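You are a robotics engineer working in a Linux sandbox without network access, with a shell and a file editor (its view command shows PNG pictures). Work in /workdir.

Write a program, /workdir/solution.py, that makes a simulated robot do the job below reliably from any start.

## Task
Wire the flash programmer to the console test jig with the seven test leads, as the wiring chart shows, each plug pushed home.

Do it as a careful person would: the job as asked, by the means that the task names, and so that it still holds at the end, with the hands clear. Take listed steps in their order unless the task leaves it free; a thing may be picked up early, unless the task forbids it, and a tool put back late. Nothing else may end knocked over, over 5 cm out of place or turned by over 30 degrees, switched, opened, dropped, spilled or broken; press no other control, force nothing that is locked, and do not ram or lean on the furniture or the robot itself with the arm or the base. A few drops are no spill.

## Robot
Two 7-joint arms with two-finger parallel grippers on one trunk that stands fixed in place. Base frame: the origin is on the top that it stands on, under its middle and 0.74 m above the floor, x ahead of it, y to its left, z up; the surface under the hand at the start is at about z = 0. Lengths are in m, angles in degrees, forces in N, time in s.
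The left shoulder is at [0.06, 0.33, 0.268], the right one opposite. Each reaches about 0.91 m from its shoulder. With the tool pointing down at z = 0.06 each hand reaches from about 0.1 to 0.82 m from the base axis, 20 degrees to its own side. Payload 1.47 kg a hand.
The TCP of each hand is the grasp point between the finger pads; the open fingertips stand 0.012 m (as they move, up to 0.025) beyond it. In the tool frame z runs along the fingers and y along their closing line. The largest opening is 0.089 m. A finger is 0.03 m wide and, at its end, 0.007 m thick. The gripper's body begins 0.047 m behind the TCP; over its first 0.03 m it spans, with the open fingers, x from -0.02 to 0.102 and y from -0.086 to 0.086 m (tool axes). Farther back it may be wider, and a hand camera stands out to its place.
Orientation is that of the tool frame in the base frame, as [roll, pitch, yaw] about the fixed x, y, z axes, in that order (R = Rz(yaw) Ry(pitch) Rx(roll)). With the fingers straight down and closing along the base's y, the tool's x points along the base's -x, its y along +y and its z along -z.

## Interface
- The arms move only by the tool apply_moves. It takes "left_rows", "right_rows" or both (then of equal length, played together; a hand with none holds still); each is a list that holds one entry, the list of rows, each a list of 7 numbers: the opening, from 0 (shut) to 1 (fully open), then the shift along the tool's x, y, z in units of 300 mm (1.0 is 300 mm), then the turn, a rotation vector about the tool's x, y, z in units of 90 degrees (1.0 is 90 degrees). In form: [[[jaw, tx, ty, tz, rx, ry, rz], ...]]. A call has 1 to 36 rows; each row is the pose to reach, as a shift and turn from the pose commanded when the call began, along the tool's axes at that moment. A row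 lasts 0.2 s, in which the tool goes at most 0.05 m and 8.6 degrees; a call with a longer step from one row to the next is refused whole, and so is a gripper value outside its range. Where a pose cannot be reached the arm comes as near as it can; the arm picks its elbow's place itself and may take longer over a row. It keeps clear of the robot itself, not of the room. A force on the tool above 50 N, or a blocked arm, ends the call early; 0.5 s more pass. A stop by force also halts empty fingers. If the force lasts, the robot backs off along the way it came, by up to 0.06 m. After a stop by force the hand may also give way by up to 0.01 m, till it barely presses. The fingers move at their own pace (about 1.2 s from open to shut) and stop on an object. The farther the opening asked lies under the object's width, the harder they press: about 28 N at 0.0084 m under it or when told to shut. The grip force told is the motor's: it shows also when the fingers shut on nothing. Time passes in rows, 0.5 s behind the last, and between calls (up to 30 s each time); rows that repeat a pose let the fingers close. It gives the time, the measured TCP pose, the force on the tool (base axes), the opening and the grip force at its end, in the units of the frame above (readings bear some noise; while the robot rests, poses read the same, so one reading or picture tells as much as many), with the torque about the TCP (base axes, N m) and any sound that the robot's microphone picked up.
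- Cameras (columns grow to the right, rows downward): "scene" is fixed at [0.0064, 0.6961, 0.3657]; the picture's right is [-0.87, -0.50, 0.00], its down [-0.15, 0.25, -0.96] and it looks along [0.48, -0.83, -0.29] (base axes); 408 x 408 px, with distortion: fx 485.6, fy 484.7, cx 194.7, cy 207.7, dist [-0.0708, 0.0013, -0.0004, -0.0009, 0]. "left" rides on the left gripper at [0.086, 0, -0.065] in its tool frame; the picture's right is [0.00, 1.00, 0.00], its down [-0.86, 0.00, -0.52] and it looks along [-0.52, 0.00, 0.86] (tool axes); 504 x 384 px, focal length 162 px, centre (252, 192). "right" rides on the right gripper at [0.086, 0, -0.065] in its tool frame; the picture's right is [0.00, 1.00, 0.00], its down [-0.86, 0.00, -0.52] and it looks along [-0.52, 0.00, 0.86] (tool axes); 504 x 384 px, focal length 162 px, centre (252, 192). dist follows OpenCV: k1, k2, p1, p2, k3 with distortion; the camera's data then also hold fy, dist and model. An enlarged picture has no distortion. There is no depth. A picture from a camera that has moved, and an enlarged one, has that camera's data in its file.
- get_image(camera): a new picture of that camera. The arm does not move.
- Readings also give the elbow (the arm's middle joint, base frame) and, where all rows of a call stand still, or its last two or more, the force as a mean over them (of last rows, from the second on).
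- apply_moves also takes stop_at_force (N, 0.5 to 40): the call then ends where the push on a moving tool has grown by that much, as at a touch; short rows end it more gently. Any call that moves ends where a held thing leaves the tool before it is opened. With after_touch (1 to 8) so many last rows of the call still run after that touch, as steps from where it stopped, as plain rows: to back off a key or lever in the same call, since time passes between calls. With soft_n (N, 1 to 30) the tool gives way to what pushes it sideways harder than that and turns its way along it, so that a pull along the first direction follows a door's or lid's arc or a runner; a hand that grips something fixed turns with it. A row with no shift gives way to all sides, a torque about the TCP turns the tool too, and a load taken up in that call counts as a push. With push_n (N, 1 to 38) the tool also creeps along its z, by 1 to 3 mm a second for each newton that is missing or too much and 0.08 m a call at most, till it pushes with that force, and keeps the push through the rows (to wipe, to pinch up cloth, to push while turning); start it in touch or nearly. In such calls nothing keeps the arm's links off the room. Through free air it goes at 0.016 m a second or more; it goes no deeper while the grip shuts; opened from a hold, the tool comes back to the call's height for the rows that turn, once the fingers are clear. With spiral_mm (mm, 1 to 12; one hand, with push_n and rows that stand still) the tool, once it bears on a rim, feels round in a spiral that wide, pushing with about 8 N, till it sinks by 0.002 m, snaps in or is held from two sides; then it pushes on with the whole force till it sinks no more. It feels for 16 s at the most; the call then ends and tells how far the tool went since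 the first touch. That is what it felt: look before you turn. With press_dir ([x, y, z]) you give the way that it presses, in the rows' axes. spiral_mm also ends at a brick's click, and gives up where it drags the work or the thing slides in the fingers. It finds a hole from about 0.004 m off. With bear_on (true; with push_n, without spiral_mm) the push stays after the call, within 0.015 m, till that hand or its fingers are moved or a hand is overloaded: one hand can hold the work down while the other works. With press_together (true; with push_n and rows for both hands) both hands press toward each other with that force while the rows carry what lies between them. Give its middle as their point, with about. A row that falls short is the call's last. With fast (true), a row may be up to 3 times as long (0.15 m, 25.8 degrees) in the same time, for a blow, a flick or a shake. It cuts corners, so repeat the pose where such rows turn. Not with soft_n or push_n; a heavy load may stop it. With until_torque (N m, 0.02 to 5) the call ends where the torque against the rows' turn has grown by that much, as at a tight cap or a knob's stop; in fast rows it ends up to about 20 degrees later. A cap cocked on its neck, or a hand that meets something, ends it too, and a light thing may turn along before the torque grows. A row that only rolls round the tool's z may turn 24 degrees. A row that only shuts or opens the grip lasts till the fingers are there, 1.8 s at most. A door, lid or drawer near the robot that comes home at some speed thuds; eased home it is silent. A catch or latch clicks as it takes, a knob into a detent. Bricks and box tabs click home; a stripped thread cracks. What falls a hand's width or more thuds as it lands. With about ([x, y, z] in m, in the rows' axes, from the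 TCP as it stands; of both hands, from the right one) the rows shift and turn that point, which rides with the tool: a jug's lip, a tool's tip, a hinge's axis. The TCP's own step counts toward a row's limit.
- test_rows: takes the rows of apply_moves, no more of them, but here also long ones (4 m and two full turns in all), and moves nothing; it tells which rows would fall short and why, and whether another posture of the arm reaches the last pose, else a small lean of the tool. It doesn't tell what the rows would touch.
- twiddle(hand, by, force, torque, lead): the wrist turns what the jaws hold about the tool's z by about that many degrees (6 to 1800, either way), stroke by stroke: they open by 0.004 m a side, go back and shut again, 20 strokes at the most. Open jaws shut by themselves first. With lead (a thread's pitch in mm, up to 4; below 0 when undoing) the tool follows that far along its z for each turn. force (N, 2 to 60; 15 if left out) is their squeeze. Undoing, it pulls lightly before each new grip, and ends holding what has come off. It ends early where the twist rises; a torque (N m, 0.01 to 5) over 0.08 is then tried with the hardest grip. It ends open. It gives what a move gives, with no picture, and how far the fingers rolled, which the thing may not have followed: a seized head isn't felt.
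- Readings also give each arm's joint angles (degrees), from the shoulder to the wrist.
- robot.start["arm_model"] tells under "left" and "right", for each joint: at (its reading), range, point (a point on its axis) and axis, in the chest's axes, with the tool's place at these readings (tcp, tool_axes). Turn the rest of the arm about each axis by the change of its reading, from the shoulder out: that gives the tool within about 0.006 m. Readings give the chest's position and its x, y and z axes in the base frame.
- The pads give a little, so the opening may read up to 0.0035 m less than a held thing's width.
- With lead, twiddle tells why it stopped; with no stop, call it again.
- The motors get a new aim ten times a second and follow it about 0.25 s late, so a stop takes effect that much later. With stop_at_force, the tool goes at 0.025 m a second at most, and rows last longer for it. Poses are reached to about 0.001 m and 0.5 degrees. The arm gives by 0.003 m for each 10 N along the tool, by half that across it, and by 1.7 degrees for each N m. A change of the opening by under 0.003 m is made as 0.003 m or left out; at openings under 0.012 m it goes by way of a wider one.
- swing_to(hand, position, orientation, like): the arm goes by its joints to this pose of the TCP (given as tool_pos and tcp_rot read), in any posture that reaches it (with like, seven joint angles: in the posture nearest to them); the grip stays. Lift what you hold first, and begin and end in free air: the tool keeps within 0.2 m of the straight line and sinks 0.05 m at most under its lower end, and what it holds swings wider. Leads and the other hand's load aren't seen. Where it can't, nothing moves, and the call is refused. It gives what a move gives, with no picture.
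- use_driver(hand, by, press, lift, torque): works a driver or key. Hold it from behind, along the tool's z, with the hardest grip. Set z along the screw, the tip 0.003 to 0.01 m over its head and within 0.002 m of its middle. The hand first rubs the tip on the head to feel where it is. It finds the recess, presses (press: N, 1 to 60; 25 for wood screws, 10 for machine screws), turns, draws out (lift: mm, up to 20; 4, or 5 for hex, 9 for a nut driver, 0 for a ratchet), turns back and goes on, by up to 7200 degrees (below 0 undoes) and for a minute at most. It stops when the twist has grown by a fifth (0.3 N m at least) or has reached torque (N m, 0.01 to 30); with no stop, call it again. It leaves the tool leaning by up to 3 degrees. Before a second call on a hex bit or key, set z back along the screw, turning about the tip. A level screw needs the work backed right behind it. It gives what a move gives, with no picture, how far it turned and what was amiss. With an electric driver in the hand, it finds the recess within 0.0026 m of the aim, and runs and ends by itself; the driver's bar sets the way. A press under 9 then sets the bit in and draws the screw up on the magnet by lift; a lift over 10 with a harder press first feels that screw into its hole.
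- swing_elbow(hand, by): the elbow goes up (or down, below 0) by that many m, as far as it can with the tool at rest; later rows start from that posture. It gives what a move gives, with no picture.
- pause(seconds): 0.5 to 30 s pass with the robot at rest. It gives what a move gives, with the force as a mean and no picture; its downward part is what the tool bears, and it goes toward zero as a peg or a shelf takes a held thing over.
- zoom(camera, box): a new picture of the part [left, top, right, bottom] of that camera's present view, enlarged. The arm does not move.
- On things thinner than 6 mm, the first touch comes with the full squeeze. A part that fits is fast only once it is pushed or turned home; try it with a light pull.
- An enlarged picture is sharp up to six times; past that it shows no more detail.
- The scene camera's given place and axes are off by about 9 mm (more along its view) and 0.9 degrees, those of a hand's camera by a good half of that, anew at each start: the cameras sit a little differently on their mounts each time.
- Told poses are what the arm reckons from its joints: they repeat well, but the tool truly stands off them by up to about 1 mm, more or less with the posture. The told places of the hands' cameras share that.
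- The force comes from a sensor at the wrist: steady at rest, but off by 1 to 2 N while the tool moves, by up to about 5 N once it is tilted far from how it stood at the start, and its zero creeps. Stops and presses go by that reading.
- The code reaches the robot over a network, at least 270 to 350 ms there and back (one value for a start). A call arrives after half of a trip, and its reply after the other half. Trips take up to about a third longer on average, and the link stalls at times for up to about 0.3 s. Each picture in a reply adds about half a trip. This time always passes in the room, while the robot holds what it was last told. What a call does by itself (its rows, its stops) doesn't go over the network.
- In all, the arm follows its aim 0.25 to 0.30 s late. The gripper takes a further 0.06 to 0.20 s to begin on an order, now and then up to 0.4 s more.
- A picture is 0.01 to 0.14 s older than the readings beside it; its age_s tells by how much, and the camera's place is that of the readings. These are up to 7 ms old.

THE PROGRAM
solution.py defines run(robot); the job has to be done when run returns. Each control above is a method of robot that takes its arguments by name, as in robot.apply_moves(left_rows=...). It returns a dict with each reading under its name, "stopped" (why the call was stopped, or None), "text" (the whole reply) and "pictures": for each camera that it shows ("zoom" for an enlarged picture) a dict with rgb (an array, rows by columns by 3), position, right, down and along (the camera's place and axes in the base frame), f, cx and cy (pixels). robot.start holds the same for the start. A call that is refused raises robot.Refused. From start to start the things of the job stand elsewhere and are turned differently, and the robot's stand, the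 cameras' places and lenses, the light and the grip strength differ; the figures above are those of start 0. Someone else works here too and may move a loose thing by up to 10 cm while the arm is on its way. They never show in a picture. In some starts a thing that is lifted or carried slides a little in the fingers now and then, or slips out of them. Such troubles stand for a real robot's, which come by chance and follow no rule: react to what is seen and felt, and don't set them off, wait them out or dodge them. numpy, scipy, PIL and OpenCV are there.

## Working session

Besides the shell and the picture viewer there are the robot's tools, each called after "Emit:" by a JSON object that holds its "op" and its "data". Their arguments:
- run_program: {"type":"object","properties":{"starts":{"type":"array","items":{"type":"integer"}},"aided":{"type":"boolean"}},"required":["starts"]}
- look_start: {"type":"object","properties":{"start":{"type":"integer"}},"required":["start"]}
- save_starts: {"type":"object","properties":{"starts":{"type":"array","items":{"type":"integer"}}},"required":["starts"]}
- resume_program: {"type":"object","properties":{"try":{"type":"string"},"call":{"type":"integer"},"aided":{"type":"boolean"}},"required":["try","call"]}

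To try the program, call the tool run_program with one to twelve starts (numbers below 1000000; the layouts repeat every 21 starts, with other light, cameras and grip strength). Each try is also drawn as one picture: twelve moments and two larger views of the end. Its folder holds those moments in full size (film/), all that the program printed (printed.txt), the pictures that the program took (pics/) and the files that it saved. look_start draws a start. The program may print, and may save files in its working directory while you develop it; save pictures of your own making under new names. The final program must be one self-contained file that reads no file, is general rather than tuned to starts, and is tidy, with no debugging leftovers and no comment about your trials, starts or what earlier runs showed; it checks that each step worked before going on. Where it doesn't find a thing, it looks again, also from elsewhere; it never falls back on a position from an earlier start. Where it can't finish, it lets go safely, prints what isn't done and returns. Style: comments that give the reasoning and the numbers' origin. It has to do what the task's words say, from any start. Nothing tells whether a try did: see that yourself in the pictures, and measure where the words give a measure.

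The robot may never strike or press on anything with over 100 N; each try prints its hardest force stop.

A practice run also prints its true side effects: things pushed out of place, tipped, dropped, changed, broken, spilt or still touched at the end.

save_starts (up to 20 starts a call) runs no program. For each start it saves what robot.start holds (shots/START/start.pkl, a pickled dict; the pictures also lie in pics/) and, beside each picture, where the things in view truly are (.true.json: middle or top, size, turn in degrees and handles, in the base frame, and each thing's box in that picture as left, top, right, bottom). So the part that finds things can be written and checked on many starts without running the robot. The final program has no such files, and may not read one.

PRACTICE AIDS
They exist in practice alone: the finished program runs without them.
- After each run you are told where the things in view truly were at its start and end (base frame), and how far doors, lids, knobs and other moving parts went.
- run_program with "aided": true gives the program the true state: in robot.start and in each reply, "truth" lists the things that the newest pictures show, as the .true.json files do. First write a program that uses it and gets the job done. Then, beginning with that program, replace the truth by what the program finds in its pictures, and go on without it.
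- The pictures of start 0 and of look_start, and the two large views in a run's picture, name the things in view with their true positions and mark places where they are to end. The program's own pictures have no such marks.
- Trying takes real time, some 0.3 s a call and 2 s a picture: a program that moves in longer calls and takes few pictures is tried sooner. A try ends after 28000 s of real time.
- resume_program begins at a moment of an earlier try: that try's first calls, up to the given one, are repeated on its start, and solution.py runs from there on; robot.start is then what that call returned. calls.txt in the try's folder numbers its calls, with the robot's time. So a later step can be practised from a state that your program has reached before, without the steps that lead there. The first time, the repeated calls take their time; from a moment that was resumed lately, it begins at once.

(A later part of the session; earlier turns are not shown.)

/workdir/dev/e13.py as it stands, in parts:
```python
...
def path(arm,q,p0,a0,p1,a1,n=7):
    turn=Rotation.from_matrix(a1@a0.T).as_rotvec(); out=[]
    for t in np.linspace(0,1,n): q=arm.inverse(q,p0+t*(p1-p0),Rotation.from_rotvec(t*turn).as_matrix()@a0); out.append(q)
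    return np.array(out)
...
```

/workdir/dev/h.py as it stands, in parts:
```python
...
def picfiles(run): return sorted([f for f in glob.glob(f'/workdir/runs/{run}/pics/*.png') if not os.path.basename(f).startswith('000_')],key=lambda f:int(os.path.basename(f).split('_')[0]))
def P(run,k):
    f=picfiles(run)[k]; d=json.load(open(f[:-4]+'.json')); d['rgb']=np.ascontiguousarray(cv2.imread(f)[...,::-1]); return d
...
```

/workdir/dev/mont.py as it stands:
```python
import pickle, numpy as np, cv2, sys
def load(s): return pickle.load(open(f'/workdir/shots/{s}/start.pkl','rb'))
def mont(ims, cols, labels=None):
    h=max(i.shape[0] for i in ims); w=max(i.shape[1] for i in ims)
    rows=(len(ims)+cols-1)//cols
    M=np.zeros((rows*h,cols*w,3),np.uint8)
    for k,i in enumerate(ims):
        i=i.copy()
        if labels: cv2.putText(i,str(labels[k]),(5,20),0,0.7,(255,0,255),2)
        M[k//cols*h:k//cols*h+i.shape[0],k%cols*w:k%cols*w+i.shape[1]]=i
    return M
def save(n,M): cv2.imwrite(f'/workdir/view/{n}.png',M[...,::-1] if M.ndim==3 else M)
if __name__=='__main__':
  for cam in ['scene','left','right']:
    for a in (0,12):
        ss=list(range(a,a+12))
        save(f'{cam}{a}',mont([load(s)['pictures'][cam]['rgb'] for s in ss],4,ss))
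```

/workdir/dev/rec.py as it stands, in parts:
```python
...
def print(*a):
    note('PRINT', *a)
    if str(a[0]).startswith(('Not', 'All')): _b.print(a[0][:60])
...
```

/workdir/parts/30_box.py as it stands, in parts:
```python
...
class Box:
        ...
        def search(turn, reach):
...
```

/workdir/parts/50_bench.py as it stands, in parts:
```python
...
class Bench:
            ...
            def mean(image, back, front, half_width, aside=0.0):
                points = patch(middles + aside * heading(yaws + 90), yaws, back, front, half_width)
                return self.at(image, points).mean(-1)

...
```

View /workdir/view/a.png

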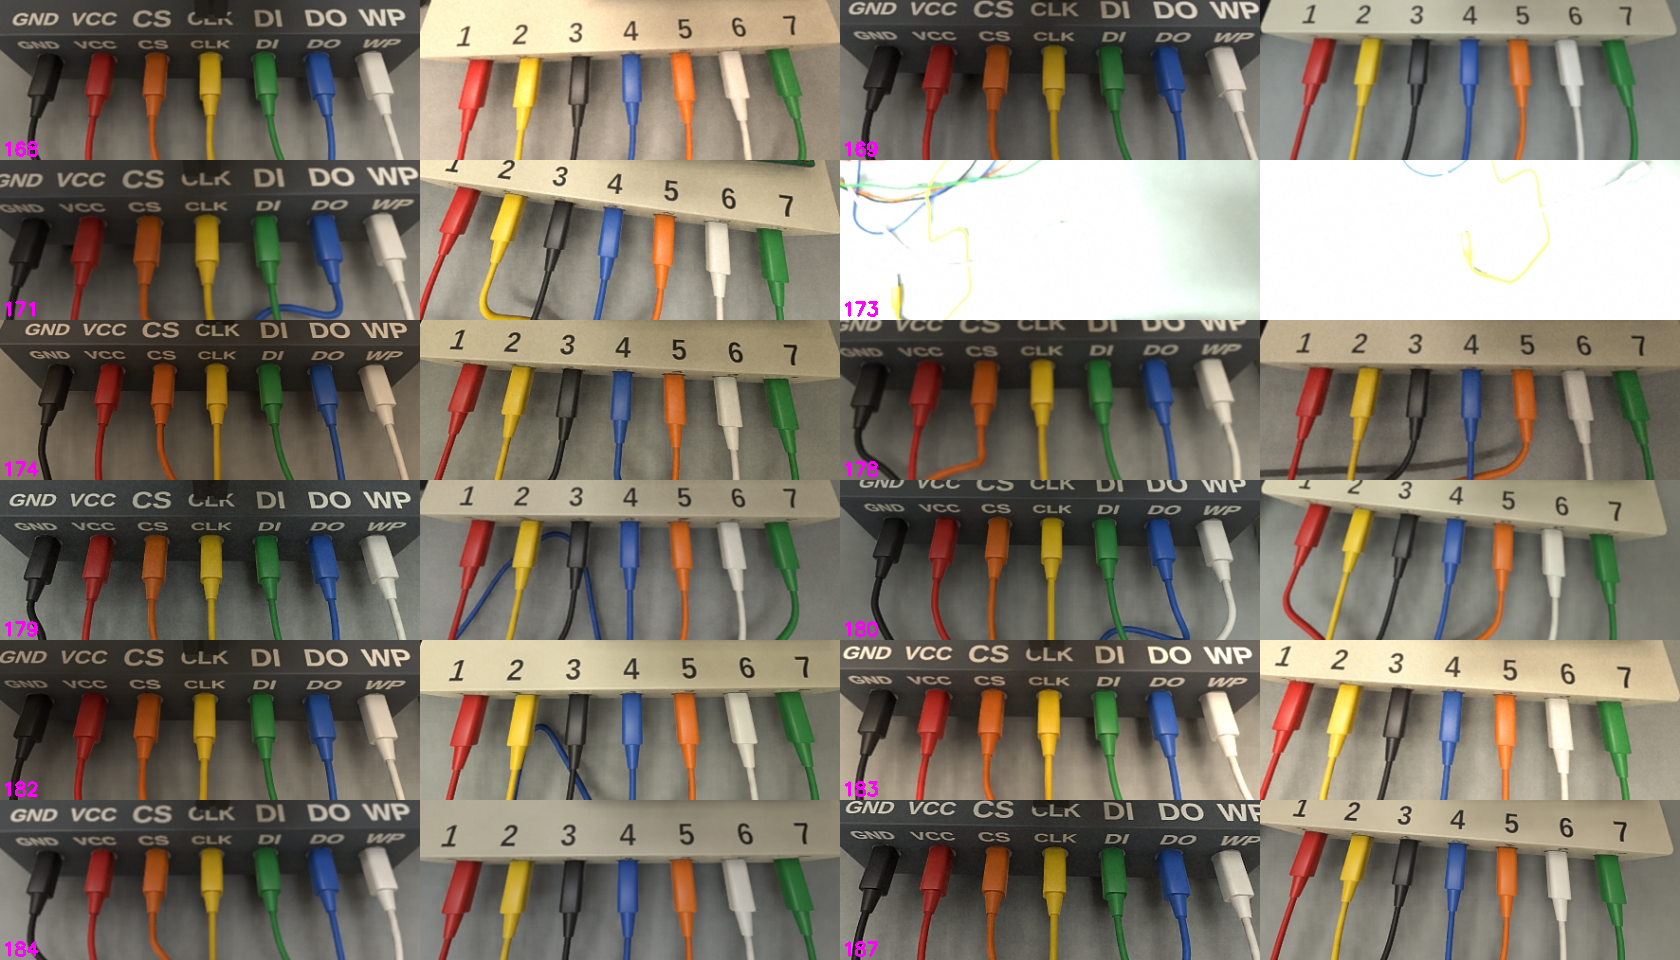

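View /workdir/runs/023_start173/film.png

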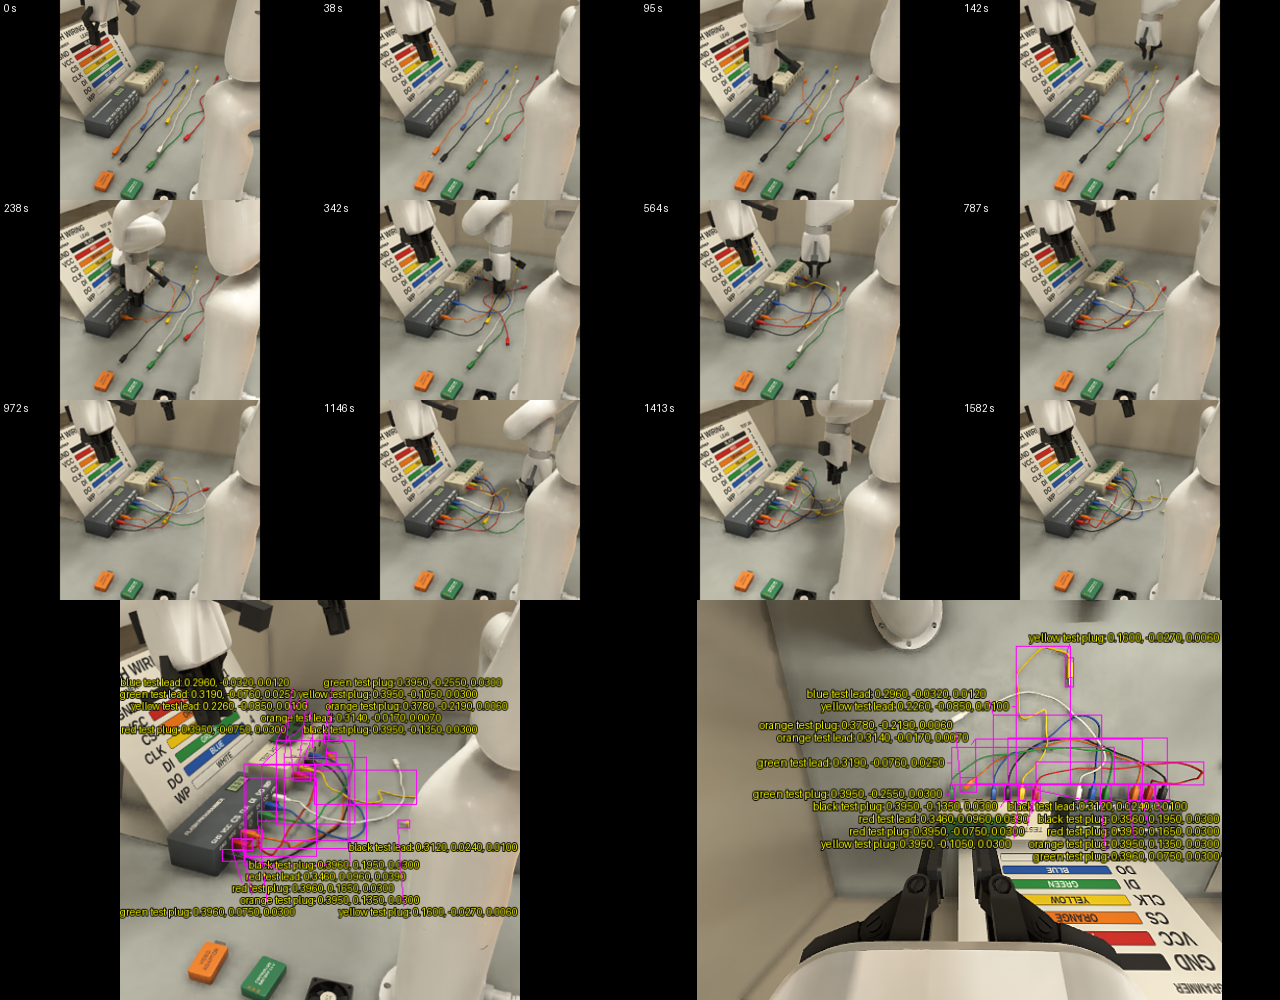

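```bash
cd /workdir && cat dev/h.py | head -60; python - <<'E'
from dev.h import *
import json
r='023_start173'
fs=picfiles(r)
print(len(fs))
for k,f in enumerate(fs):
    p=P(r,k); im=p['rgb']
    print(k,os.path.basename(f),im.shape,np.round(p['position'],2),np.median(im,axis=(0,1)), round(float((im.min(2)>=250).mean()),2))
E
```

```text
import sys,glob,json,pickle,os,re,time
sys.path.insert(0,'/workdir/dev')
from mont import mont,save
import numpy as np, cv2
np.set_printoptions(precision=4,suppress=True,linewidth=200)
def note(*a):
    if os.environ.get('NOTE'): print(*a)
for _f in sorted(glob.glob('/workdir/parts/*.py')): exec(compile(open(_f).read(),_f,'exec'))
def L(run,n): return pickle.load(open(f'/workdir/runs/{run}/{n}.pkl','rb'))
def picfiles(run): return sorted([f for f in glob.glob(f'/workdir/runs/{run}/pics/*.png') if not os.path.basename(f).startswith('000_')],key=lambda f:int(os.path.basename(f).split('_')[0]))
def P(run,k):
    f=picfiles(run)[k]; d=json.load(open(f[:-4]+'.json')); d['rgb']=np.ascontiguousarray(cv2.imread(f)[...,::-1]); return d
def arr(s): return np.array([float(x) for x in s.replace(',',' ').split()])
def cal(run):
    out={}
    for l in open(f'/workdir/runs/{run}/log.txt'):
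        if l.startswith('CAL'):
            a=re.findall(r'\[([^\]]*)\]',l); out[l.split()[1]]=(arr(a[0]),arr(a[1]))
    return out
def loadcal(r):
    M,B=L(r,'cal'); boxes={}
    for h,n in (('left','programmer'),('right','jig')):
        b=Box(n,B[h][0]); b.labels,b.top=B[h][1:]; boxes[h]=b
    return M,boxes
RGB=dict(red=(255,0,0),orange=(255,140,0),yellow=(255,255,0),green=(0,200,0),blue=(0,80,255),black=(0,0,0),white=(255,255,255))
def drawbench(b,ends,raw=False,flip=True):
    im=np.full(b.points.shape,128.)
    for c in COLOURS: im+=b.shares[c][...,None]*(np.array(RGB[c])-128)
    im=np.clip(im,0,255).astype(np.uint8)
    if raw:
        im=b.views[0].sample(b.points)
        if len(b.views)>1: im=np.where(b.points[...,1:2]>0,im,b.views[1].sample(b.points))
        im=np.ascontiguousarray(im)
    px=lambda p: tuple(int(x) for x in np.round((p-b.points[0,0])[1::-1]/MAP_STEP))
    for e in ends:
        for p in e.path[:45:2]: cv2.circle(im,px(p),1,(255,0,255),-1)
        cv2.circle(im,px(e.position),14,(255,0,255) if e.seen else (0,255,255),1); cv2.line(im,px(e.position),px(e.position+0.035*heading(e.yaw)),(0,255,255),1)
    return np.ascontiguousarray(im[::-1,::-1]) if flip else im
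def dump(job): pass
WIRING={'black': {'left': 0, 'right': 2}, 'red': {'left': 1, 'right': 0}, 'orange': {'left': 2, 'right': 4}, 'yellow': {'left': 3, 'right': 1}, 'green': {'left': 4, 'right': 6}, 'blue': {'left': 5, 'right': 3}, 'white': {'left': 6, 'right': 5}}
class Fake:
    start=pickle.load(open('/workdir/shots/0/start.pkl','rb'))
    class Refused(Exception): pass
def mkjob(r,k=0):
    j=Job(Fake); M,j.boxes=loadcal(r); j.wiring=WIRING
    for h in HANDS: j.arms[h].mount=M[h]
    D=L(r,'surveys'); d=D[k]; j.home=d['home']; j.failures=d['failures']; j.troubles.update(d.get('troubles',{}))
    for h in HANDS: j.boxes[h].pose=d['poses'][h]
    k0=k
    while D[k0].get('n',2)==3: k0-=1
    pic=D[k0]['pic']; views=[View(P(r,pic),M['left']),View(P(r,pic+1),M['right'])]
    for h,v in zip(HANDS,views): j.arms[h].bench_colour=np.median(v.rgb,axis=(0,1))
    if k0!=k: views.append(View(P(r,d['pic']+1),M['left' if sum(p[1] for p in d['poses'].values())>0 else 'right']))
    j.map_bench(views)
    return j
def pics_of(run,box):
    return [(int(l.split()[2]),l.split()[3]) for l in open(f'/workdir/runs/{run}/log.txt') if ' pic ' in l and str(list(box)) in l]
149
0 005_zoom.png (384, 504, 3) [ 0.26 -0.13  0.19] [249. 253. 235.] 0.38
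1 007_zoom.png (384, 504, 3) [ 0.28 -0.16  0.13] [236. 241. 221.] 0.35
2 009_zoom.png (384, 504, 3) [ 0.32 -0.17  0.16] [248. 253. 245.] 0.45
3 012_zoom.png (384, 504, 3) [ 0.34 -0.1   0.16] [224. 236. 224.] 0.35
4 014_zoom.png (384, 504, 3) [ 0.27 -0.19  0.18] [226. 234. 217.] 0.33
5 018_zoom.png (384, 504, 3) [0.26 0.14 0.19] [142. 136. 121.] 0.0
6 020_zoom.png (384, 504, 3) [0.27 0.11 0.13] [100.  97.  93.] 0.0
7 023_zoom.png (384, 504, 3) [0.32 0.11 0.16] [115. 109. 101.] 0.0
8 025_zoom.png (384, 504, 3) [0.34 0.04 0.16] [107. 102.  92.] 0.0
9 028_zoom.png (384, 504, 3) [0.27 0.13 0.19] [123. 117. 107.] 0.0
10 030_zoom.png (384, 504, 3) [0.35 0.01 0.3 ] [196. 178. 152.] 0.0
11 033_zoom.png (384, 504, 3) [0.31 0.24 0.38] [158. 154. 140.] 0.0
12 034_zoom.png (384, 504, 3) [ 0.31 -0.24  0.38] [253. 254. 253.] 0.53
13 037_zoom.png (384, 504, 3) [0.36 0.19 0.16] [139. 134. 120.] 0.0
14 046_zoom.png (384, 504, 3) [0.27 0.13 0.15] [98. 92. 86.] 0.0
15 061_zoom.png (384, 504, 3) [0.31 0.24 0.38] [167. 163. 148.] 0.0
16 062_zoom.png (384, 504, 3) [ 0.31 -0.23  0.37] [230. 244. 231.] 0.39
17 065_zoom.png (384, 504, 3) [0.33 0.05 0.16] [122. 115. 102.] 0.0
18 080_zoom.png (384, 504, 3) [0.31 0.24 0.38] [163. 160. 145.] 0.0
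19 081_zoom.png (384, 504, 3) [ 0.31 -0.23  0.37] [254. 254. 253.] 0.55
20 084_zoom.png (384, 504, 3) [ 0.31 -0.23  0.16] [246. 254. 253.] 0.43
21 092_zoom.png (384, 504, 3) [ 0.27 -0.16  0.15] [213. 218. 198.] 0.35
22 105_zoom.png (384, 504, 3) [0.31 0.23 0.37] [160. 156. 142.] 0.0
23 106_zoom.png (384, 504, 3) [ 0.31 -0.24  0.38] [252. 254. 252.] 0.5
24 109_zoom.png (384, 504, 3) [0.34 0.1  0.16] [132. 123. 112.] 0.0
25 116_zoom.png (384, 504, 3) [0.27 0.04 0.15] [99. 93. 83.] 0.0
26 129_zoom.png (384, 504, 3) [0.31 0.24 0.38] [153. 150. 136.] 0.0
27 131_zoom.png (384, 504, 3) [ 0.31 -0.23  0.37] [253. 254. 253.] 0.51
28 133_zoom.png (384, 504, 3) [0.31 0.21 0.16] [142. 139. 125.] 0.0
29 140_zoom.png (384, 504, 3) [0.27 0.19 0.15] [129. 124. 110.] 0.0
30 153_zoom.png (384, 504, 3) [0.31 0.24 0.38] [176. 172. 156.] 0.0
31 154_zoom.png (384, 504, 3) [ 0.31 -0.23  0.37] [253. 254. 253.] 0.51
32 156_zoom.png (384, 504, 3) [ 0.31 -0.03  0.38] [254. 255. 254.] 0.66
33 162_zoom.png (384, 504, 3) [ 0.17 -0.27  0.16] [210. 222. 206.] 0.34
34 171_zoom.png (384, 504, 3) [0.31 0.24 0.38] [170. 166. 151.] 0.0
35 172_zoom.png (384, 504, 3) [ 0.31 -0.24  0.38] [254. 254. 253.] 0.55
36 177_zoom.png (384, 504, 3) [0.2  0.07 0.16] [146. 141. 126.] 0.0
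37 184_zoom.png (384, 504, 3) [0.27 0.16 0.15] [117. 108.  97.] 0.0
38 198_zoom.png (384, 504, 3) [0.31 0.24 0.38] [175. 172. 156.] 0.0
39 199_zoom.png (384, 504, 3) [ 0.31 -0.23  0.37] [249. 253. 250.] 0.47
40 201_zoom.png (384, 504, 3) [ 0.31 -0.03  0.37] [254. 255. 254.] 0.71
41 207_zoom.png (384, 504, 3) [ 0.28 -0.31  0.16] [244. 254. 247.] 0.42
42 214_zoom.png (384, 504, 3) [ 0.27 -0.11  0.15] [173. 179. 154.] 0.2
43 228_zoom.png (384, 504, 3) [0.31 0.23 0.37] [170. 166. 151.] 0.0
44 229_zoom.png (384, 504, 3) [ 0.31 -0.24  0.38] [254. 254. 254.] 0.57
45 231_zoom.png (384, 504, 3) [ 0.31 -0.03  0.38] [254. 255. 254.] 0.67
46 234_zoom.png (384, 504, 3) [ 0.39 -0.18  0.16] [211. 215. 201.] 0.27
47 241_zoom.png (384, 504, 3) [0.31 0.23 0.37] [168. 164. 149.] 0.0
48 242_zoom.png (384, 504, 3) [ 0.31 -0.24  0.38] [253. 254. 253.] 0.54
49 244_zoom.png (384, 504, 3) [ 0.31 -0.03  0.38] [254. 254. 254.] 0.59
50 248_zoom.png (384, 504, 3) [ 0.29 -0.04  0.16] [253. 254. 253.] 0.5
51 251_zoom.png (384, 504, 3) [0.31 0.23 0.37] [169. 165. 150.] 0.0
52 252_zoom.png (384, 504, 3) [ 0.31 -0.24  0.38] [249. 253. 251.] 0.48
53 254_zoom.png (384, 504, 3) [ 0.31 -0.03  0.37] [254. 255. 254.] 0.72
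54 257_zoom.png (384, 504, 3) [0.22 0.   0.16] [120. 112.  99.] 0.0
55 263_zoom.png (384, 504, 3) [0.31 0.24 0.38] [172. 168. 152.] 0.0
56 264_zoom.png (384, 504, 3) [ 0.31 -0.24  0.38] [253. 254. 253.] 0.54
57 266_zoom.png (384, 504, 3) [ 0.31 -0.03  0.37] [255. 255. 255.] 0.76
58 269_zoom.png (384, 504, 3) [ 0.2  -0.14  0.16] [120. 114.  98.] 0.0
59 276_zoom.png (384, 504, 3) [0.31 0.24 0.38] [164. 160. 145.] 0.0
60 277_zoom.png (384, 504, 3) [ 0.31 -0.24  0.38] [253. 254. 253.] 0.54
61 279_zoom.png (384, 504, 3) [ 0.31 -0.03  0.37] [254. 255. 254.] 0.68
62 282_zoom.png (384, 504, 3) [ 0.28 -0.1   0.16] [254. 254. 253.] 0.52
63 289_zoom.png (384, 504, 3) [ 0.27 -0.14  0.15] [179. 185. 156.] 0.25
64 307_zoom.png (384, 504, 3) [0.31 0.23 0.37] [162. 159. 144.] 0.0
65 308_zoom.png (384, 504, 3) [ 0.31 -0.24  0.38] [240. 253. 243.] 0.44
66 312_zoom.png (384, 504, 3) [0.24 0.14 0.16] [141. 137. 123.] 0.0
67 319_zoom.png (384, 504, 3) [0.27 0.02 0.15] [104.  99.  88.] 0.0
68 332_zoom.png (384, 504, 3) [0.31 0.24 0.38] [160. 157. 142.] 0.0
69 333_zoom.png (384, 504, 3) [ 0.31 -0.23  0.37] [251. 254. 252.] 0.49
70 336_zoom.png (384, 504, 3) [ 0.31 -0.03  0.38] [254. 255. 254.] 0.66
71 339_zoom.png (384, 504, 3) [0.23 0.   0.16] [128. 122. 107.] 0.0
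72 344_zoom.png (384, 504, 3) [0.31 0.24 0.38] [160. 156. 142.] 0.0
73 345_zoom.png (384, 504, 3) [ 0.31 -0.24  0.38] [253. 254. 253.] 0.53
74 347_zoom.png (384, 504, 3) [ 0.31 -0.03  0.37] [254. 255. 254.] 0.71
75 350_zoom.png (384, 504, 3) [0.23 0.   0.16] [121. 116. 101.] 0.0
76 356_zoom.png (384, 504, 3) [0.31 0.24 0.38] [159. 156. 141.] 0.0
77 357_zoom.png (384, 504, 3) [ 0.31 -0.24  0.38] [254. 254. 254.] 0.57
78 359_zoom.png (384, 504, 3) [ 0.31 -0.03  0.37] [254. 255. 254.] 0.72
79 362_zoom.png (384, 504, 3) [ 0.2  -0.12  0.16] [121. 116.  98.] 0.0
80 368_zoom.png (384, 504, 3) [0.31 0.24 0.38] [171. 168. 152.] 0.0
81 369_zoom.png (384, 504, 3) [ 0.31 -0.24  0.38] [238. 252. 240.] 0.43
82 371_zoom.png (384, 504, 3) [ 0.31 -0.03  0.38] [254. 255. 254.] 0.73
83 375_zoom.png (384, 504, 3) [ 0.31 -0.14  0.16] [94. 87. 70.] 0.0
84 378_zoom.png (384, 504, 3) [0.31 0.24 0.38] [175. 172. 156.] 0.0
85 379_zoom.png (384, 504, 3) [ 0.31 -0.24  0.38] [254. 254. 254.] 0.55
86 381_zoom.png (384, 504, 3) [ 0.31 -0.03  0.37] [254. 255. 254.] 0.7
87 386_zoom.png (384, 504, 3) [0.23 0.2  0.16] [142. 139. 125.] 0.0
88 393_zoom.png (384, 504, 3) [0.27 0.07 0.15] [93. 88. 78.] 0.0
89 407_zoom.png (384, 504, 3) [0.31 0.24 0.38] [173. 169. 154.] 0.0
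90 408_zoom.png (384, 504, 3) [ 0.31 -0.23  0.36] [240. 253. 243.] 0.44
91 410_zoom.png (384, 504, 3) [ 0.31 -0.03  0.38] [254. 255. 254.] 0.69
92 413_zoom.png (384, 504, 3) [ 0.27 -0.07  0.16] [242. 251. 236.] 0.41
93 419_zoom.png (384, 504, 3) [0.31 0.24 0.38] [176. 172. 156.] 0.0
94 420_zoom.png (384, 504, 3) [ 0.31 -0.24  0.38] [252. 254. 253.] 0.5
95 422_zoom.png (384, 504, 3) [ 0.31 -0.03  0.38] [254. 254. 254.] 0.62
96 425_zoom.png (384, 504, 3) [ 0.27 -0.1   0.16] [232. 244. 228.] 0.36
97 432_zoom.png (384, 504, 3) [ 0.27 -0.08  0.15] [156. 162. 144.] 0.18
98 443_zoom.png (384, 504, 3) [0.31 0.23 0.37] [174. 170. 155.] 0.0
99 444_zoom.png (384, 504, 3) [ 0.31 -0.24  0.38] [253. 254. 253.] 0.51
100 446_zoom.png (384, 504, 3) [ 0.31 -0.03  0.37] [254. 255. 254.] 0.71
101 452_zoom.png (384, 504, 3) [ 0.15 -0.2   0.16] [208. 219. 204.] 0.31
102 460_zoom.png (384, 504, 3) [0.31 0.23 0.37] [169. 166. 150.] 0.0
103 461_zoom.png (384, 504, 3) [ 0.31 -0.24  0.38] [252. 254. 253.] 0.5
104 463_zoom.png (384, 504, 3) [ 0.31 -0.03  0.37] [254. 255. 254.] 0.68
105 468_zoom.png (384, 504, 3) [ 0.16 -0.06  0.16] [224. 241. 229.] 0.3
106 475_zoom.png (384, 504, 3) [ 0.27 -0.26  0.15] [177. 191. 172.] 0.18
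107 488_zoom.png (384, 504, 3) [0.31 0.23 0.37] [163. 160. 145.] 0.0
108 489_zoom.png (384, 504, 3) [ 0.31 -0.24  0.38] [253. 254. 253.] 0.54
109 491_zoom.png (384, 504, 3) [ 0.31 -0.03  0.38] [254. 255. 254.] 0.71
110 495_zoom.png (384, 504, 3) [ 0.3  -0.05  0.16] [233. 240. 219.] 0.37
111 501_zoom.png (384, 504, 3) [0.31 0.23 0.37] [167. 163. 148.] 0.0
112 502_zoom.png (384, 504, 3) [ 0.31 -0.24  0.38] [239. 253. 242.] 0.44
113 504_zoom.png (384, 504, 3) [ 0.31 -0.03  0.37] [254. 255. 254.] 0.66
114 507_zoom.png (384, 504, 3) [0.27 0.05 0.16] [253. 254. 253.] 0.49
115 511_zoom.png (384, 504, 3) [0.31 0.23 0.37] [169. 166. 150.] 0.0
116 512_zoom.png (384, 504, 3) [ 0.31 -0.24  0.38] [249. 253. 251.] 0.48
117 515_zoom.png (384, 504, 3) [ 0.31 -0.03  0.38] [254. 255. 254.] 0.7
118 518_zoom.png (384, 504, 3) [ 0.23 -0.03  0.3 ] [254. 254. 254.] 0.66
119 521_zoom.png (384, 504, 3) [0.28 0.1  0.16] [137. 130. 115.] 0.0
120 528_zoom.png (384, 504, 3) [0.27 0.11 0.15] [89. 82. 75.] 0.0
121 560_zoom.png (384, 504, 3) [0.31 0.24 0.38] [165. 162. 147.] 0.0
122 561_zoom.png (384, 504, 3) [ 0.31 -0.23  0.37] [248. 253. 251.] 0.48
123 563_zoom.png (384, 504, 3) [ 0.31 -0.03  0.38] [254. 254. 254.] 0.58
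124 566_zoom.png (384, 504, 3) [0.27 0.03 0.16] [131. 124. 108.] 0.0
125 573_zoom.png (384, 504, 3) [0.31 0.24 0.38] [180. 176. 160.] 0.0
126 574_zoom.png (384, 504, 3) [ 0.31 -0.24  0.38] [252. 254. 252.] 0.5
127 576_zoom.png (384, 504, 3) [ 0.31 -0.03  0.38] [254. 254. 254.] 0.6
128 579_zoom.png (384, 504, 3) [ 0.14 -0.04  0.16] [124. 119. 103.] 0.0
129 585_zoom.png (384, 504, 3) [0.31 0.24 0.38] [181. 177. 160.] 0.0
130 586_zoom.png (384, 504, 3) [ 0.31 -0.24  0.38] [253. 254. 253.] 0.54
131 588_zoom.png (384, 504, 3) [ 0.31 -0.03  0.38] [254. 255. 254.] 0.68
132 591_zoom.png (384, 504, 3) [ 0.23 -0.03  0.3 ] [254. 255. 254.] 0.67
133 594_zoom.png (384, 504, 3) [ 0.07 -0.09  0.16] [116. 110.  94.] 0.0
134 598_zoom.png (384, 504, 3) [0.31 0.24 0.38] [169. 165. 149.] 0.0
135 599_zoom.png (384, 504, 3) [ 0.31 -0.24  0.38] [252. 254. 252.] 0.49
136 602_zoom.png (384, 504, 3) [ 0.31 -0.03  0.38] [254. 255. 254.] 0.67
137 605_zoom.png (384, 504, 3) [ 0.24 -0.03  0.3 ] [255. 255. 255.] 0.76
138 608_zoom.png (384, 504, 3) [0.29 0.03 0.16] [120. 113. 102.] 0.0
139 611_zoom.png (384, 504, 3) [0.31 0.24 0.38] [162. 158. 143.] 0.0
140 612_zoom.png (384, 504, 3) [ 0.31 -0.24  0.38] [253. 254. 253.] 0.53
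141 614_zoom.png (384, 504, 3) [ 0.31 -0.03  0.38] [254. 255. 254.] 0.66
142 617_zoom.png (384, 504, 3) [ 0.23 -0.03  0.3 ] [254. 255. 254.] 0.71
143 620_zoom.png (384, 504, 3) [ 0.09 -0.02  0.16] [254. 254. 254.] 0.56
144 625_zoom.png (384, 504, 3) [0.31 0.24 0.38] [171. 168. 152.] 0.0
145 626_zoom.png (384, 504, 3) [ 0.31 -0.24  0.38] [253. 254. 253.] 0.51
146 628_zoom.png (384, 504, 3) [ 0.31 -0.03  0.38] [254. 255. 254.] 0.67
147 631_zoom.png (384, 504, 3) [ 0.23 -0.03  0.3 ] [255. 255. 255.] 0.75
148 635_zoom.png (384, 504, 3) [ 0.34 -0.03  0.26] [254. 254. 254.] 0.59
```

```bash
cd /workdir && python - <<'E'
from dev.h import *
r='023_start173'
ks=[0,2,11,12,20,21,33,41,46,62,105,146]
ims=[P(r,k)['rgb'] for k in ks]
for k,im in zip(ks,ims): cv2.putText(im,str(k),(5,25),0,0.8,(255,0,255),2)
cv2.imwrite('view/a.png',np.vstack([np.hstack(ims[i:i+4]) for i in range(0,12,4)])[...,::-1])
seen={}
for d in sorted(glob.glob('runs/*_start*')):
    s=int(re.search(r'start(\d+)',d).group(1))
    if os.path.exists(d+'/pics/000_left.png') and s not in seen: seen[s]=d+'/pics'
for d in glob.glob('shots/*'):
    s=int(os.path.basename(d)); 
    if s not in seen: seen[s]=d+'/pics'
for s,d in sorted(seen.items()):
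    o=[]
    for h in ('left','right','scene'):
        im=cv2.imread(f'{d}/000_{h}.png')[...,::-1]
        o.append(np.percentile(im[60:190,150:350],60,axis=(0,1)).round() if h!='scene' else np.median(im[300:],axis=(0,1)))
    print(s,*o)
E
```

```text
0 [166. 172. 165.] [144. 148. 138.] [176. 165. 151.]
1 [133. 129. 118.] [172. 162. 146.] [148. 135. 116.]
2 [146. 144. 136.] [153. 147. 138.] [143. 142. 134.]
3 [151. 149. 137.] [147. 138. 122.] [149. 131. 113.]
4 [148. 157. 150.] [147. 139. 123.] [131. 118. 102.]
5 [122. 127. 120.] [122. 125. 116.] [108. 103.  92.]
6 [160. 146. 123.] [157. 154. 138.] [145. 125.  94.]
7 [154. 150. 132.] [156. 149. 128.] [185. 170. 137.]
8 [129. 122. 114.] [146. 136. 123.] [123. 113.  98.]
9 [157. 143. 121.] [144. 131. 109.] [144. 131. 114.]
10 [155. 155. 151.] [178. 173. 167.] [128. 123. 108.]
11 [140. 131. 112.] [137. 129. 112.] [136. 126. 107.]
12 [169. 161. 144.] [133. 124. 108.] [138. 128. 111.]
13 [143. 139. 132.] [139. 140. 136.] [148. 136. 123.]
14 [106. 104.  96.] [130. 122. 110.] [127. 126. 114.]
15 [112. 107.  93.] [130. 120. 105.] [126. 107.  85.]
16 [130. 129. 127.] [148. 143. 137.] [113. 110. 105.]
17 [141. 141. 133.] [157. 152. 138.] [160.5 156.  139. ]
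18 [140. 134. 116.] [162. 150. 128.] [135. 127. 113.]
19 [152. 148. 135.] [166. 154. 134.] [161. 154. 139.]
20 [129. 125. 115.] [128. 128. 120.] [132. 125. 114.]
21 [142. 133. 119.] [139. 141. 130.] [111. 118. 113.]
22 [131. 126. 117.] [134. 127. 118.] [144. 134. 121.]
23 [139. 133. 120.] [135. 132. 116.] [125. 115. 101.]
42 [136. 125. 111.] [163. 148. 129.] [151. 120.  94.]
43 [130. 129. 119.] [152. 143. 129.] [138. 132. 119.]
63 [122. 118. 109.] [152. 146. 132.] [141. 136. 123.]
105 [160. 154. 137.] [159. 155. 136.] [138. 135. 120.]
106 [130. 131. 120.] [144. 138. 122.] [115. 105.  90.]
107 [197. 180. 158.] [171. 154. 132.] [144. 122.  99.]
108 [155. 153. 146.] [151. 149. 138.] [157. 162. 154.]
109 [149. 139. 124.] [124. 114. 100.] [158. 124.  88.]
110 [145. 127. 109.] [160. 146. 127.] [141. 123. 105.]
111 [128. 131. 130.] [129. 123. 116.] [129. 122. 111.]
112 [144. 131. 114.] [139. 128. 113.] [151. 139. 122.]
113 [124. 124. 111.] [145. 136. 115.] [96. 91. 76.]
114 [121. 117. 104.] [134. 129. 112.] [113. 115. 105.]
115 [186. 167. 143.] [177. 168. 145.] [171. 159. 136.]
116 [128. 128. 124.] [149. 143. 138.] [123. 126. 124.]
117 [121. 122. 114.] [123. 126. 116.] [118. 118. 109.]
118 [105. 106. 103.] [121. 138. 141.] [137. 133. 122.]
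119 [151. 144. 131.] [143. 134. 119.] [108.  93.  77.]
120 [134. 132. 123.] [158. 152. 130.] [126. 119. 101.]
121 [122. 125. 118.] [129. 128. 120.] [125. 116.  96.]
122 [129. 127. 121.] [132. 130. 122.] [127. 124. 116.]
123 [140. 129. 115.] [124. 116. 104.] [136. 117.  92.]
124 [142. 134. 124.] [137. 128. 116.] [111. 109. 101.]
125 [148. 144. 135.] [151. 147. 136.] [127. 118. 110.]
129 [140. 135. 124.] [144. 135. 125.] [134. 133. 126.]
132 [130. 108.  90.] [139. 113.  98.] [138. 129. 114.]
135 [145. 152. 149.] [174. 173. 162.] [127. 123. 114.]
149 [133. 126. 114.] [167. 162. 147.] [146. 139. 119.]
150 [108. 108. 102.] [132. 128. 121.] [123. 116. 107.]
151 [183. 174. 155.] [178. 161. 142.] [173. 154. 126.]
153 [134. 133. 126.] [147. 146. 141.] [147. 148. 142.]
154 [138. 125. 112.] [158. 144. 128.] [147. 136. 120.]
155 [116. 116. 117.] [135. 130. 127.] [130. 129. 124.]
156 [139. 145. 141.] [138. 132. 118.] [116. 105.  93.]
159 [125. 116. 103.] [139. 132. 116.] [137. 121. 106.]
160 [123. 114. 100.] [162. 148. 126.] [130. 115.  97.]
164 [132. 122. 104.] [141. 141. 127.] [136. 134. 119.]
165 [139. 126. 113.] [163. 153. 141.] [162. 142. 126.]
167 [117. 115. 112.] [144. 142. 135.] [115. 113. 107.]
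168 [179. 170. 156.] [194. 178. 157.] [168. 163. 151.]
169 [131. 127. 120.] [141. 143. 137.] [144. 135. 117.]
171 [147. 141. 128.] [165. 159. 144.] [150. 129. 113.]
173 [151. 146. 133.] [255. 255. 255.] [163. 159. 143.]
174 [129. 114.  94.] [129. 124. 106.] [124. 126. 113.]
178 [127. 121. 109.] [137. 129. 115.] [119. 116. 105.]
179 [171. 170. 157.] [125. 124. 115.] [114. 108.  95.]
180 [132. 132. 122.] [134. 133. 121.] [126. 122. 111.]
182 [126. 118. 104.] [114. 114. 101.] [132. 131. 118.]
183 [185. 169. 149.] [204. 194. 170.] [178. 166. 141.]
184 [137. 135. 129.] [119. 119. 114.] [129. 118. 103.]
187 [146. 144. 133.] [133. 128. 115.] [145. 144. 132.]
```

View /workdir/view/a.png

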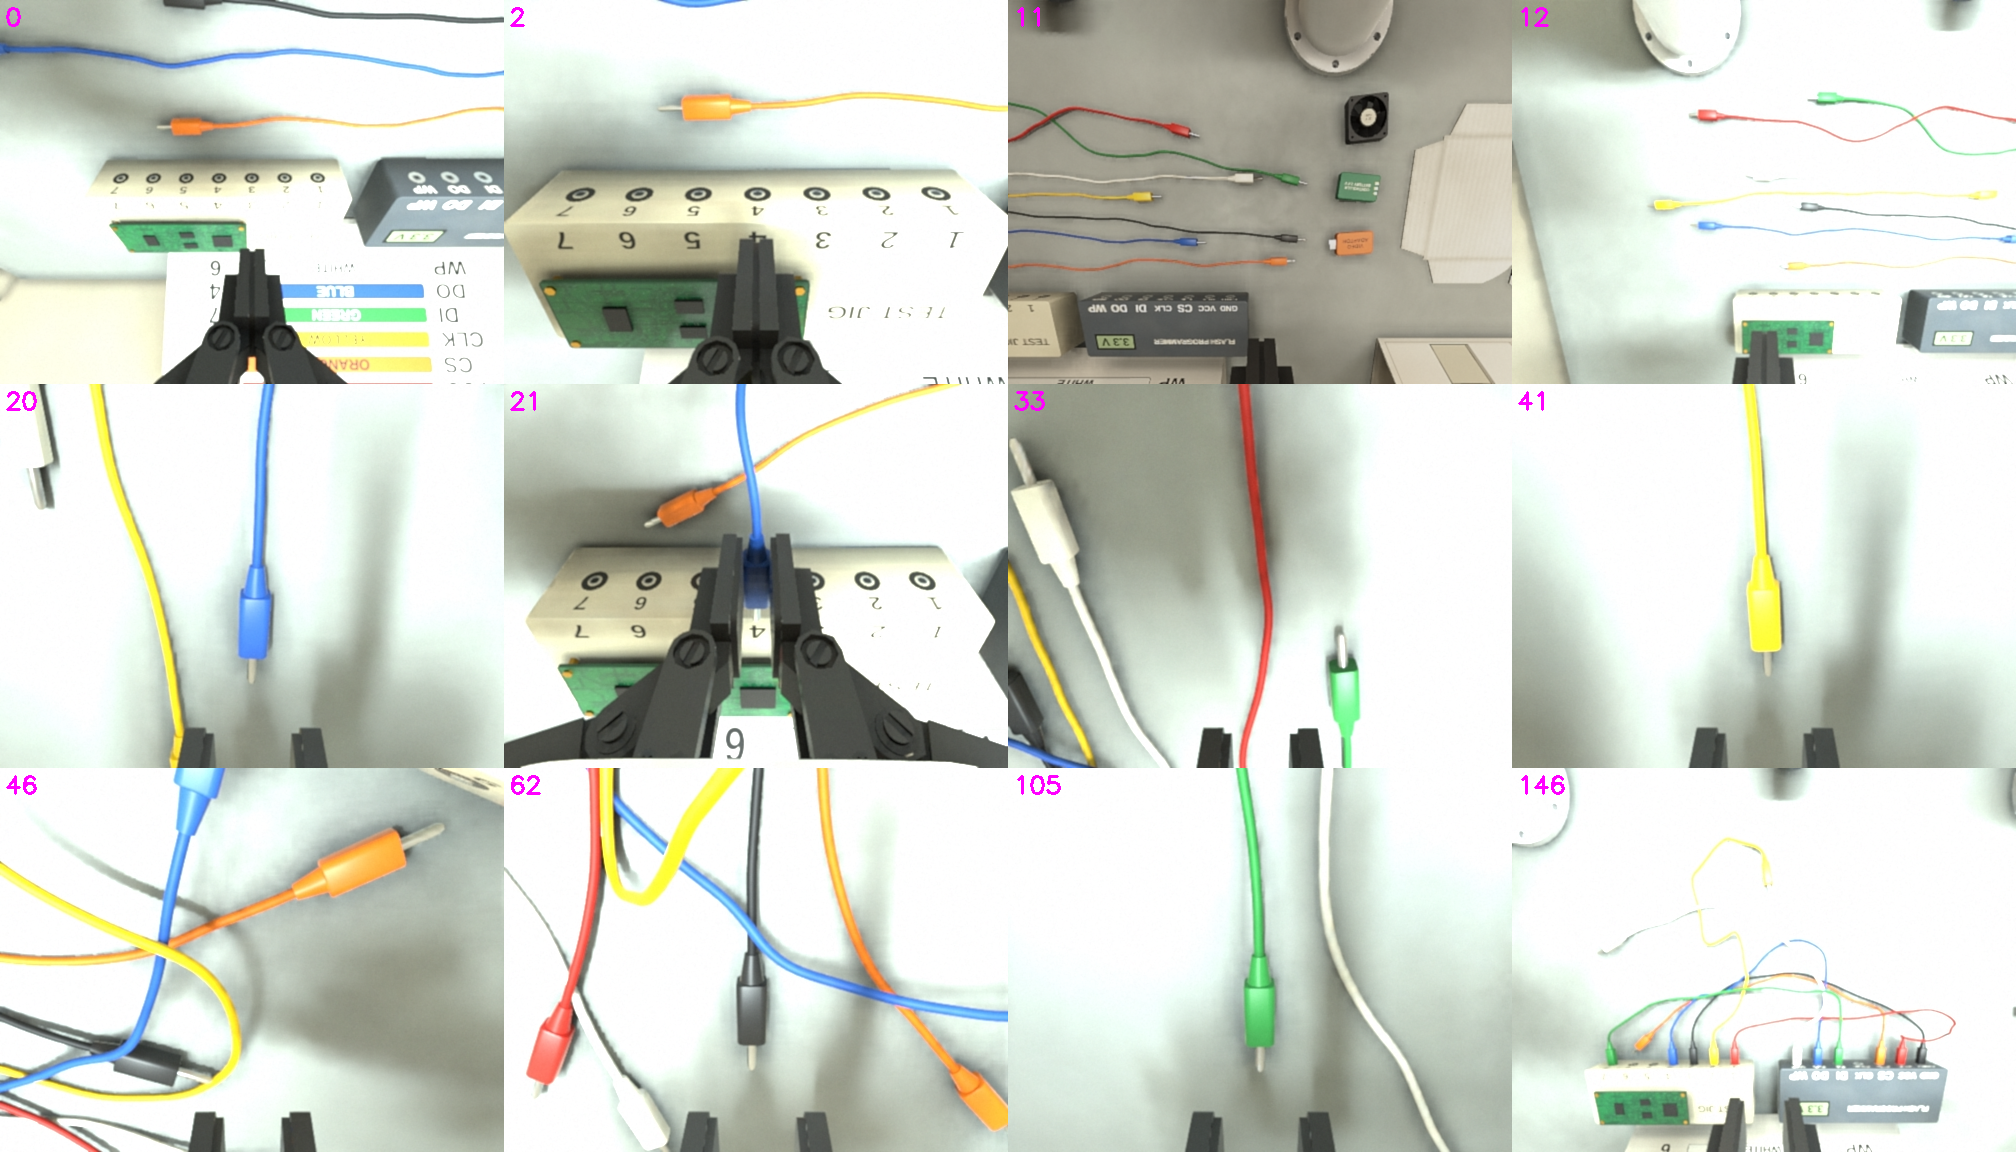

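Emit:
{"op": "save_starts", "data": {"starts": [1000,1001,1002,1003,1004,1005,1006,1007,1008,1009,1010,1011,1012,1013,1014,1015,1016,1017,1018,1019]}}

```text
shots/1000: start.pkl, pics/000_scene.true.json, pics/000_right.true.json, pics/000_left.true.json
shots/1001: start.pkl, pics/000_scene.true.json, pics/000_right.true.json, pics/000_left.true.json
shots/1002: start.pkl, pics/000_scene.true.json, pics/000_right.true.json, pics/000_left.true.json
shots/1003: start.pkl, pics/000_scene.true.json, pics/000_right.true.json, pics/000_left.true.json
shots/1004: start.pkl, pics/000_scene.true.json, pics/000_right.true.json, pics/000_left.true.json
shots/1005: start.pkl, pics/000_scene.true.json, pics/000_right.true.json, pics/000_left.true.json
shots/1006: start.pkl, pics/000_scene.true.json, pics/000_right.true.json, pics/000_left.true.json
shots/1007: start.pkl, pics/000_scene.true.json, pics/000_right.true.json, pics/000_left.true.json
shots/1008: start.pkl, pics/000_scene.true.json, pics/000_right.true.json, pics/000_left.true.json
shots/1009: start.pkl, pics/000_scene.true.json, pics/000_right.true.json, pics/000_left.true.json
shots/1010: start.pkl, pics/000_scene.true.json, pics/000_right.true.json, pics/000_left.true.json
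shots/1011: start.pkl, pics/000_scene.true.json, pics/000_right.true.json, pics/000_left.true.json
shots/1012: start.pkl, pics/000_scene.true.json, pics/000_right.true.json, pics/000_left.true.json
shots/1013: start.pkl, pics/000_scene.true.json, pics/000_right.true.json, pics/000_left.true.json
shots/1014: start.pkl, pics/000_scene.true.json, pics/000_right.true.json, pics/000_left.true.json
shots/1015: start.pkl, pics/000_scene.true.json, pics/000_right.true.json, pics/000_left.true.json
shots/1016: start.pkl, pics/000_scene.true.json, pics/000_right.true.json, pics/000_left.true.json
shots/1017: start.pkl, pics/000_scene.true.json, pics/000_right.true.json, pics/000_left.true.json
shots/1018: start.pkl, pics/000_scene.true.json, pics/000_right.true.json, pics/000_left.true.json
shots/1019: start.pkl, pics/000_scene.true.json, pics/000_right.true.json, pics/000_left.true.json
```

```bash
cd /workdir && python - <<'E'
import cv2,numpy as np
a=[cv2.imread(f'runs/023_start{s}/pics/000_{h}.png') for s,h in ((173,'left'),(173,'right'),(183,'right'))]
cv2.imwrite('view/a.png',np.hstack(a))
E
cat runs/023_start173/pics/000_right.json
```

```text
{"position": [0.2691, -0.1651, 0.4296], "right": [-0.0008, 1.0, -0.0009], "down": [0.856, 0.0011, 0.517], "along": [0.517, -0.0004, -0.856], "f": 162.0, "cx": 252.0, "cy": 192.0, "age_s": 0.042}
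```

View /workdir/view/a.png

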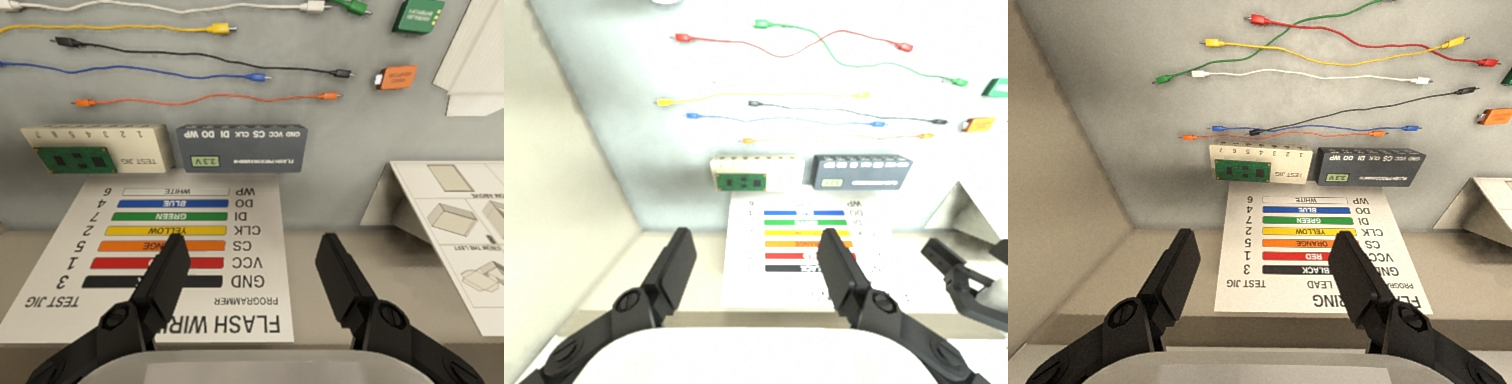

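Emit:
{"op": "save_starts", "data": {"starts": [1020,1021,1022,1023,1024,1025,1026,1027,1028,1029,1030,1031,1032,1033,1034,1035,1036,1037,1038,1039]}}

```text
shots/1020: start.pkl, pics/000_scene.true.json, pics/000_right.true.json, pics/000_left.true.json
shots/1021: start.pkl, pics/000_scene.true.json, pics/000_right.true.json, pics/000_left.true.json
shots/1022: start.pkl, pics/000_scene.true.json, pics/000_right.true.json, pics/000_left.true.json
shots/1023: start.pkl, pics/000_scene.true.json, pics/000_right.true.json, pics/000_left.true.json
shots/1024: start.pkl, pics/000_scene.true.json, pics/000_right.true.json, pics/000_left.true.json
shots/1025: start.pkl, pics/000_scene.true.json, pics/000_right.true.json, pics/000_left.true.json
shots/1026: start.pkl, pics/000_scene.true.json, pics/000_right.true.json, pics/000_left.true.json
shots/1027: start.pkl, pics/000_scene.true.json, pics/000_right.true.json, pics/000_left.true.json
shots/1028: start.pkl, pics/000_scene.true.json, pics/000_right.true.json, pics/000_left.true.json
shots/1029: start.pkl, pics/000_scene.true.json, pics/000_right.true.json, pics/000_left.true.json
shots/1030: start.pkl, pics/000_scene.true.json, pics/000_right.true.json, pics/000_left.true.json
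shots/1031: start.pkl, pics/000_scene.true.json, pics/000_right.true.json, pics/000_left.true.json
shots/1032: start.pkl, pics/000_scene.true.json, pics/000_right.true.json, pics/000_left.true.json
shots/1033: start.pkl, pics/000_scene.true.json, pics/000_right.true.json, pics/000_left.true.json
shots/1034: start.pkl, pics/000_scene.true.json, pics/000_right.true.json, pics/000_left.true.json
shots/1035: start.pkl, pics/000_scene.true.json, pics/000_right.true.json, pics/000_left.true.json
shots/1036: start.pkl, pics/000_scene.true.json, pics/000_right.true.json, pics/000_left.true.json
shots/1037: start.pkl, pics/000_scene.true.json, pics/000_right.true.json, pics/000_left.true.json
shots/1038: start.pkl, pics/000_scene.true.json, pics/000_right.true.json, pics/000_left.true.json
shots/1039: start.pkl, pics/000_scene.true.json, pics/000_right.true.json, pics/000_left.true.json
```

Emit:
{"op": "save_starts", "data": {"starts": [1040,1041,1042,1043,1044,1045,1046,1047,1048,1049,1050,1051,1052,1053,1054,1055,1056,1057,1058,1059]}}

```text
shots/1040: start.pkl, pics/000_scene.true.json, pics/000_right.true.json, pics/000_left.true.json
shots/1041: start.pkl, pics/000_scene.true.json, pics/000_right.true.json, pics/000_left.true.json
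shots/1042: start.pkl, pics/000_scene.true.json, pics/000_right.true.json, pics/000_left.true.json
shots/1043: start.pkl, pics/000_scene.true.json, pics/000_right.true.json, pics/000_left.true.json
shots/1044: start.pkl, pics/000_scene.true.json, pics/000_right.true.json, pics/000_left.true.json
shots/1045: start.pkl, pics/000_scene.true.json, pics/000_right.true.json, pics/000_left.true.json
shots/1046: start.pkl, pics/000_scene.true.json, pics/000_right.true.json, pics/000_left.true.json
shots/1047: start.pkl, pics/000_scene.true.json, pics/000_right.true.json, pics/000_left.true.json
shots/1048: start.pkl, pics/000_scene.true.json, pics/000_right.true.json, pics/000_left.true.json
shots/1049: start.pkl, pics/000_scene.true.json, pics/000_right.true.json, pics/000_left.true.json
shots/1050: start.pkl, pics/000_scene.true.json, pics/000_right.true.json, pics/000_left.true.json
shots/1051: start.pkl, pics/000_scene.true.json, pics/000_right.true.json, pics/000_left.true.json
shots/1052: start.pkl, pics/000_scene.true.json, pics/000_right.true.json, pics/000_left.true.json
shots/1053: start.pkl, pics/000_scene.true.json, pics/000_right.true.json, pics/000_left.true.json
shots/1054: start.pkl, pics/000_scene.true.json, pics/000_right.true.json, pics/000_left.true.json
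shots/1055: start.pkl, pics/000_scene.true.json, pics/000_right.true.json, pics/000_left.true.json
shots/1056: start.pkl, pics/000_scene.true.json, pics/000_right.true.json, pics/000_left.true.json
shots/1057: start.pkl, pics/000_scene.true.json, pics/000_right.true.json, pics/000_left.true.json
shots/1058: start.pkl, pics/000_scene.true.json, pics/000_right.true.json, pics/000_left.true.json
shots/1059: start.pkl, pics/000_scene.true.json, pics/000_right.true.json, pics/000_left.true.json
```

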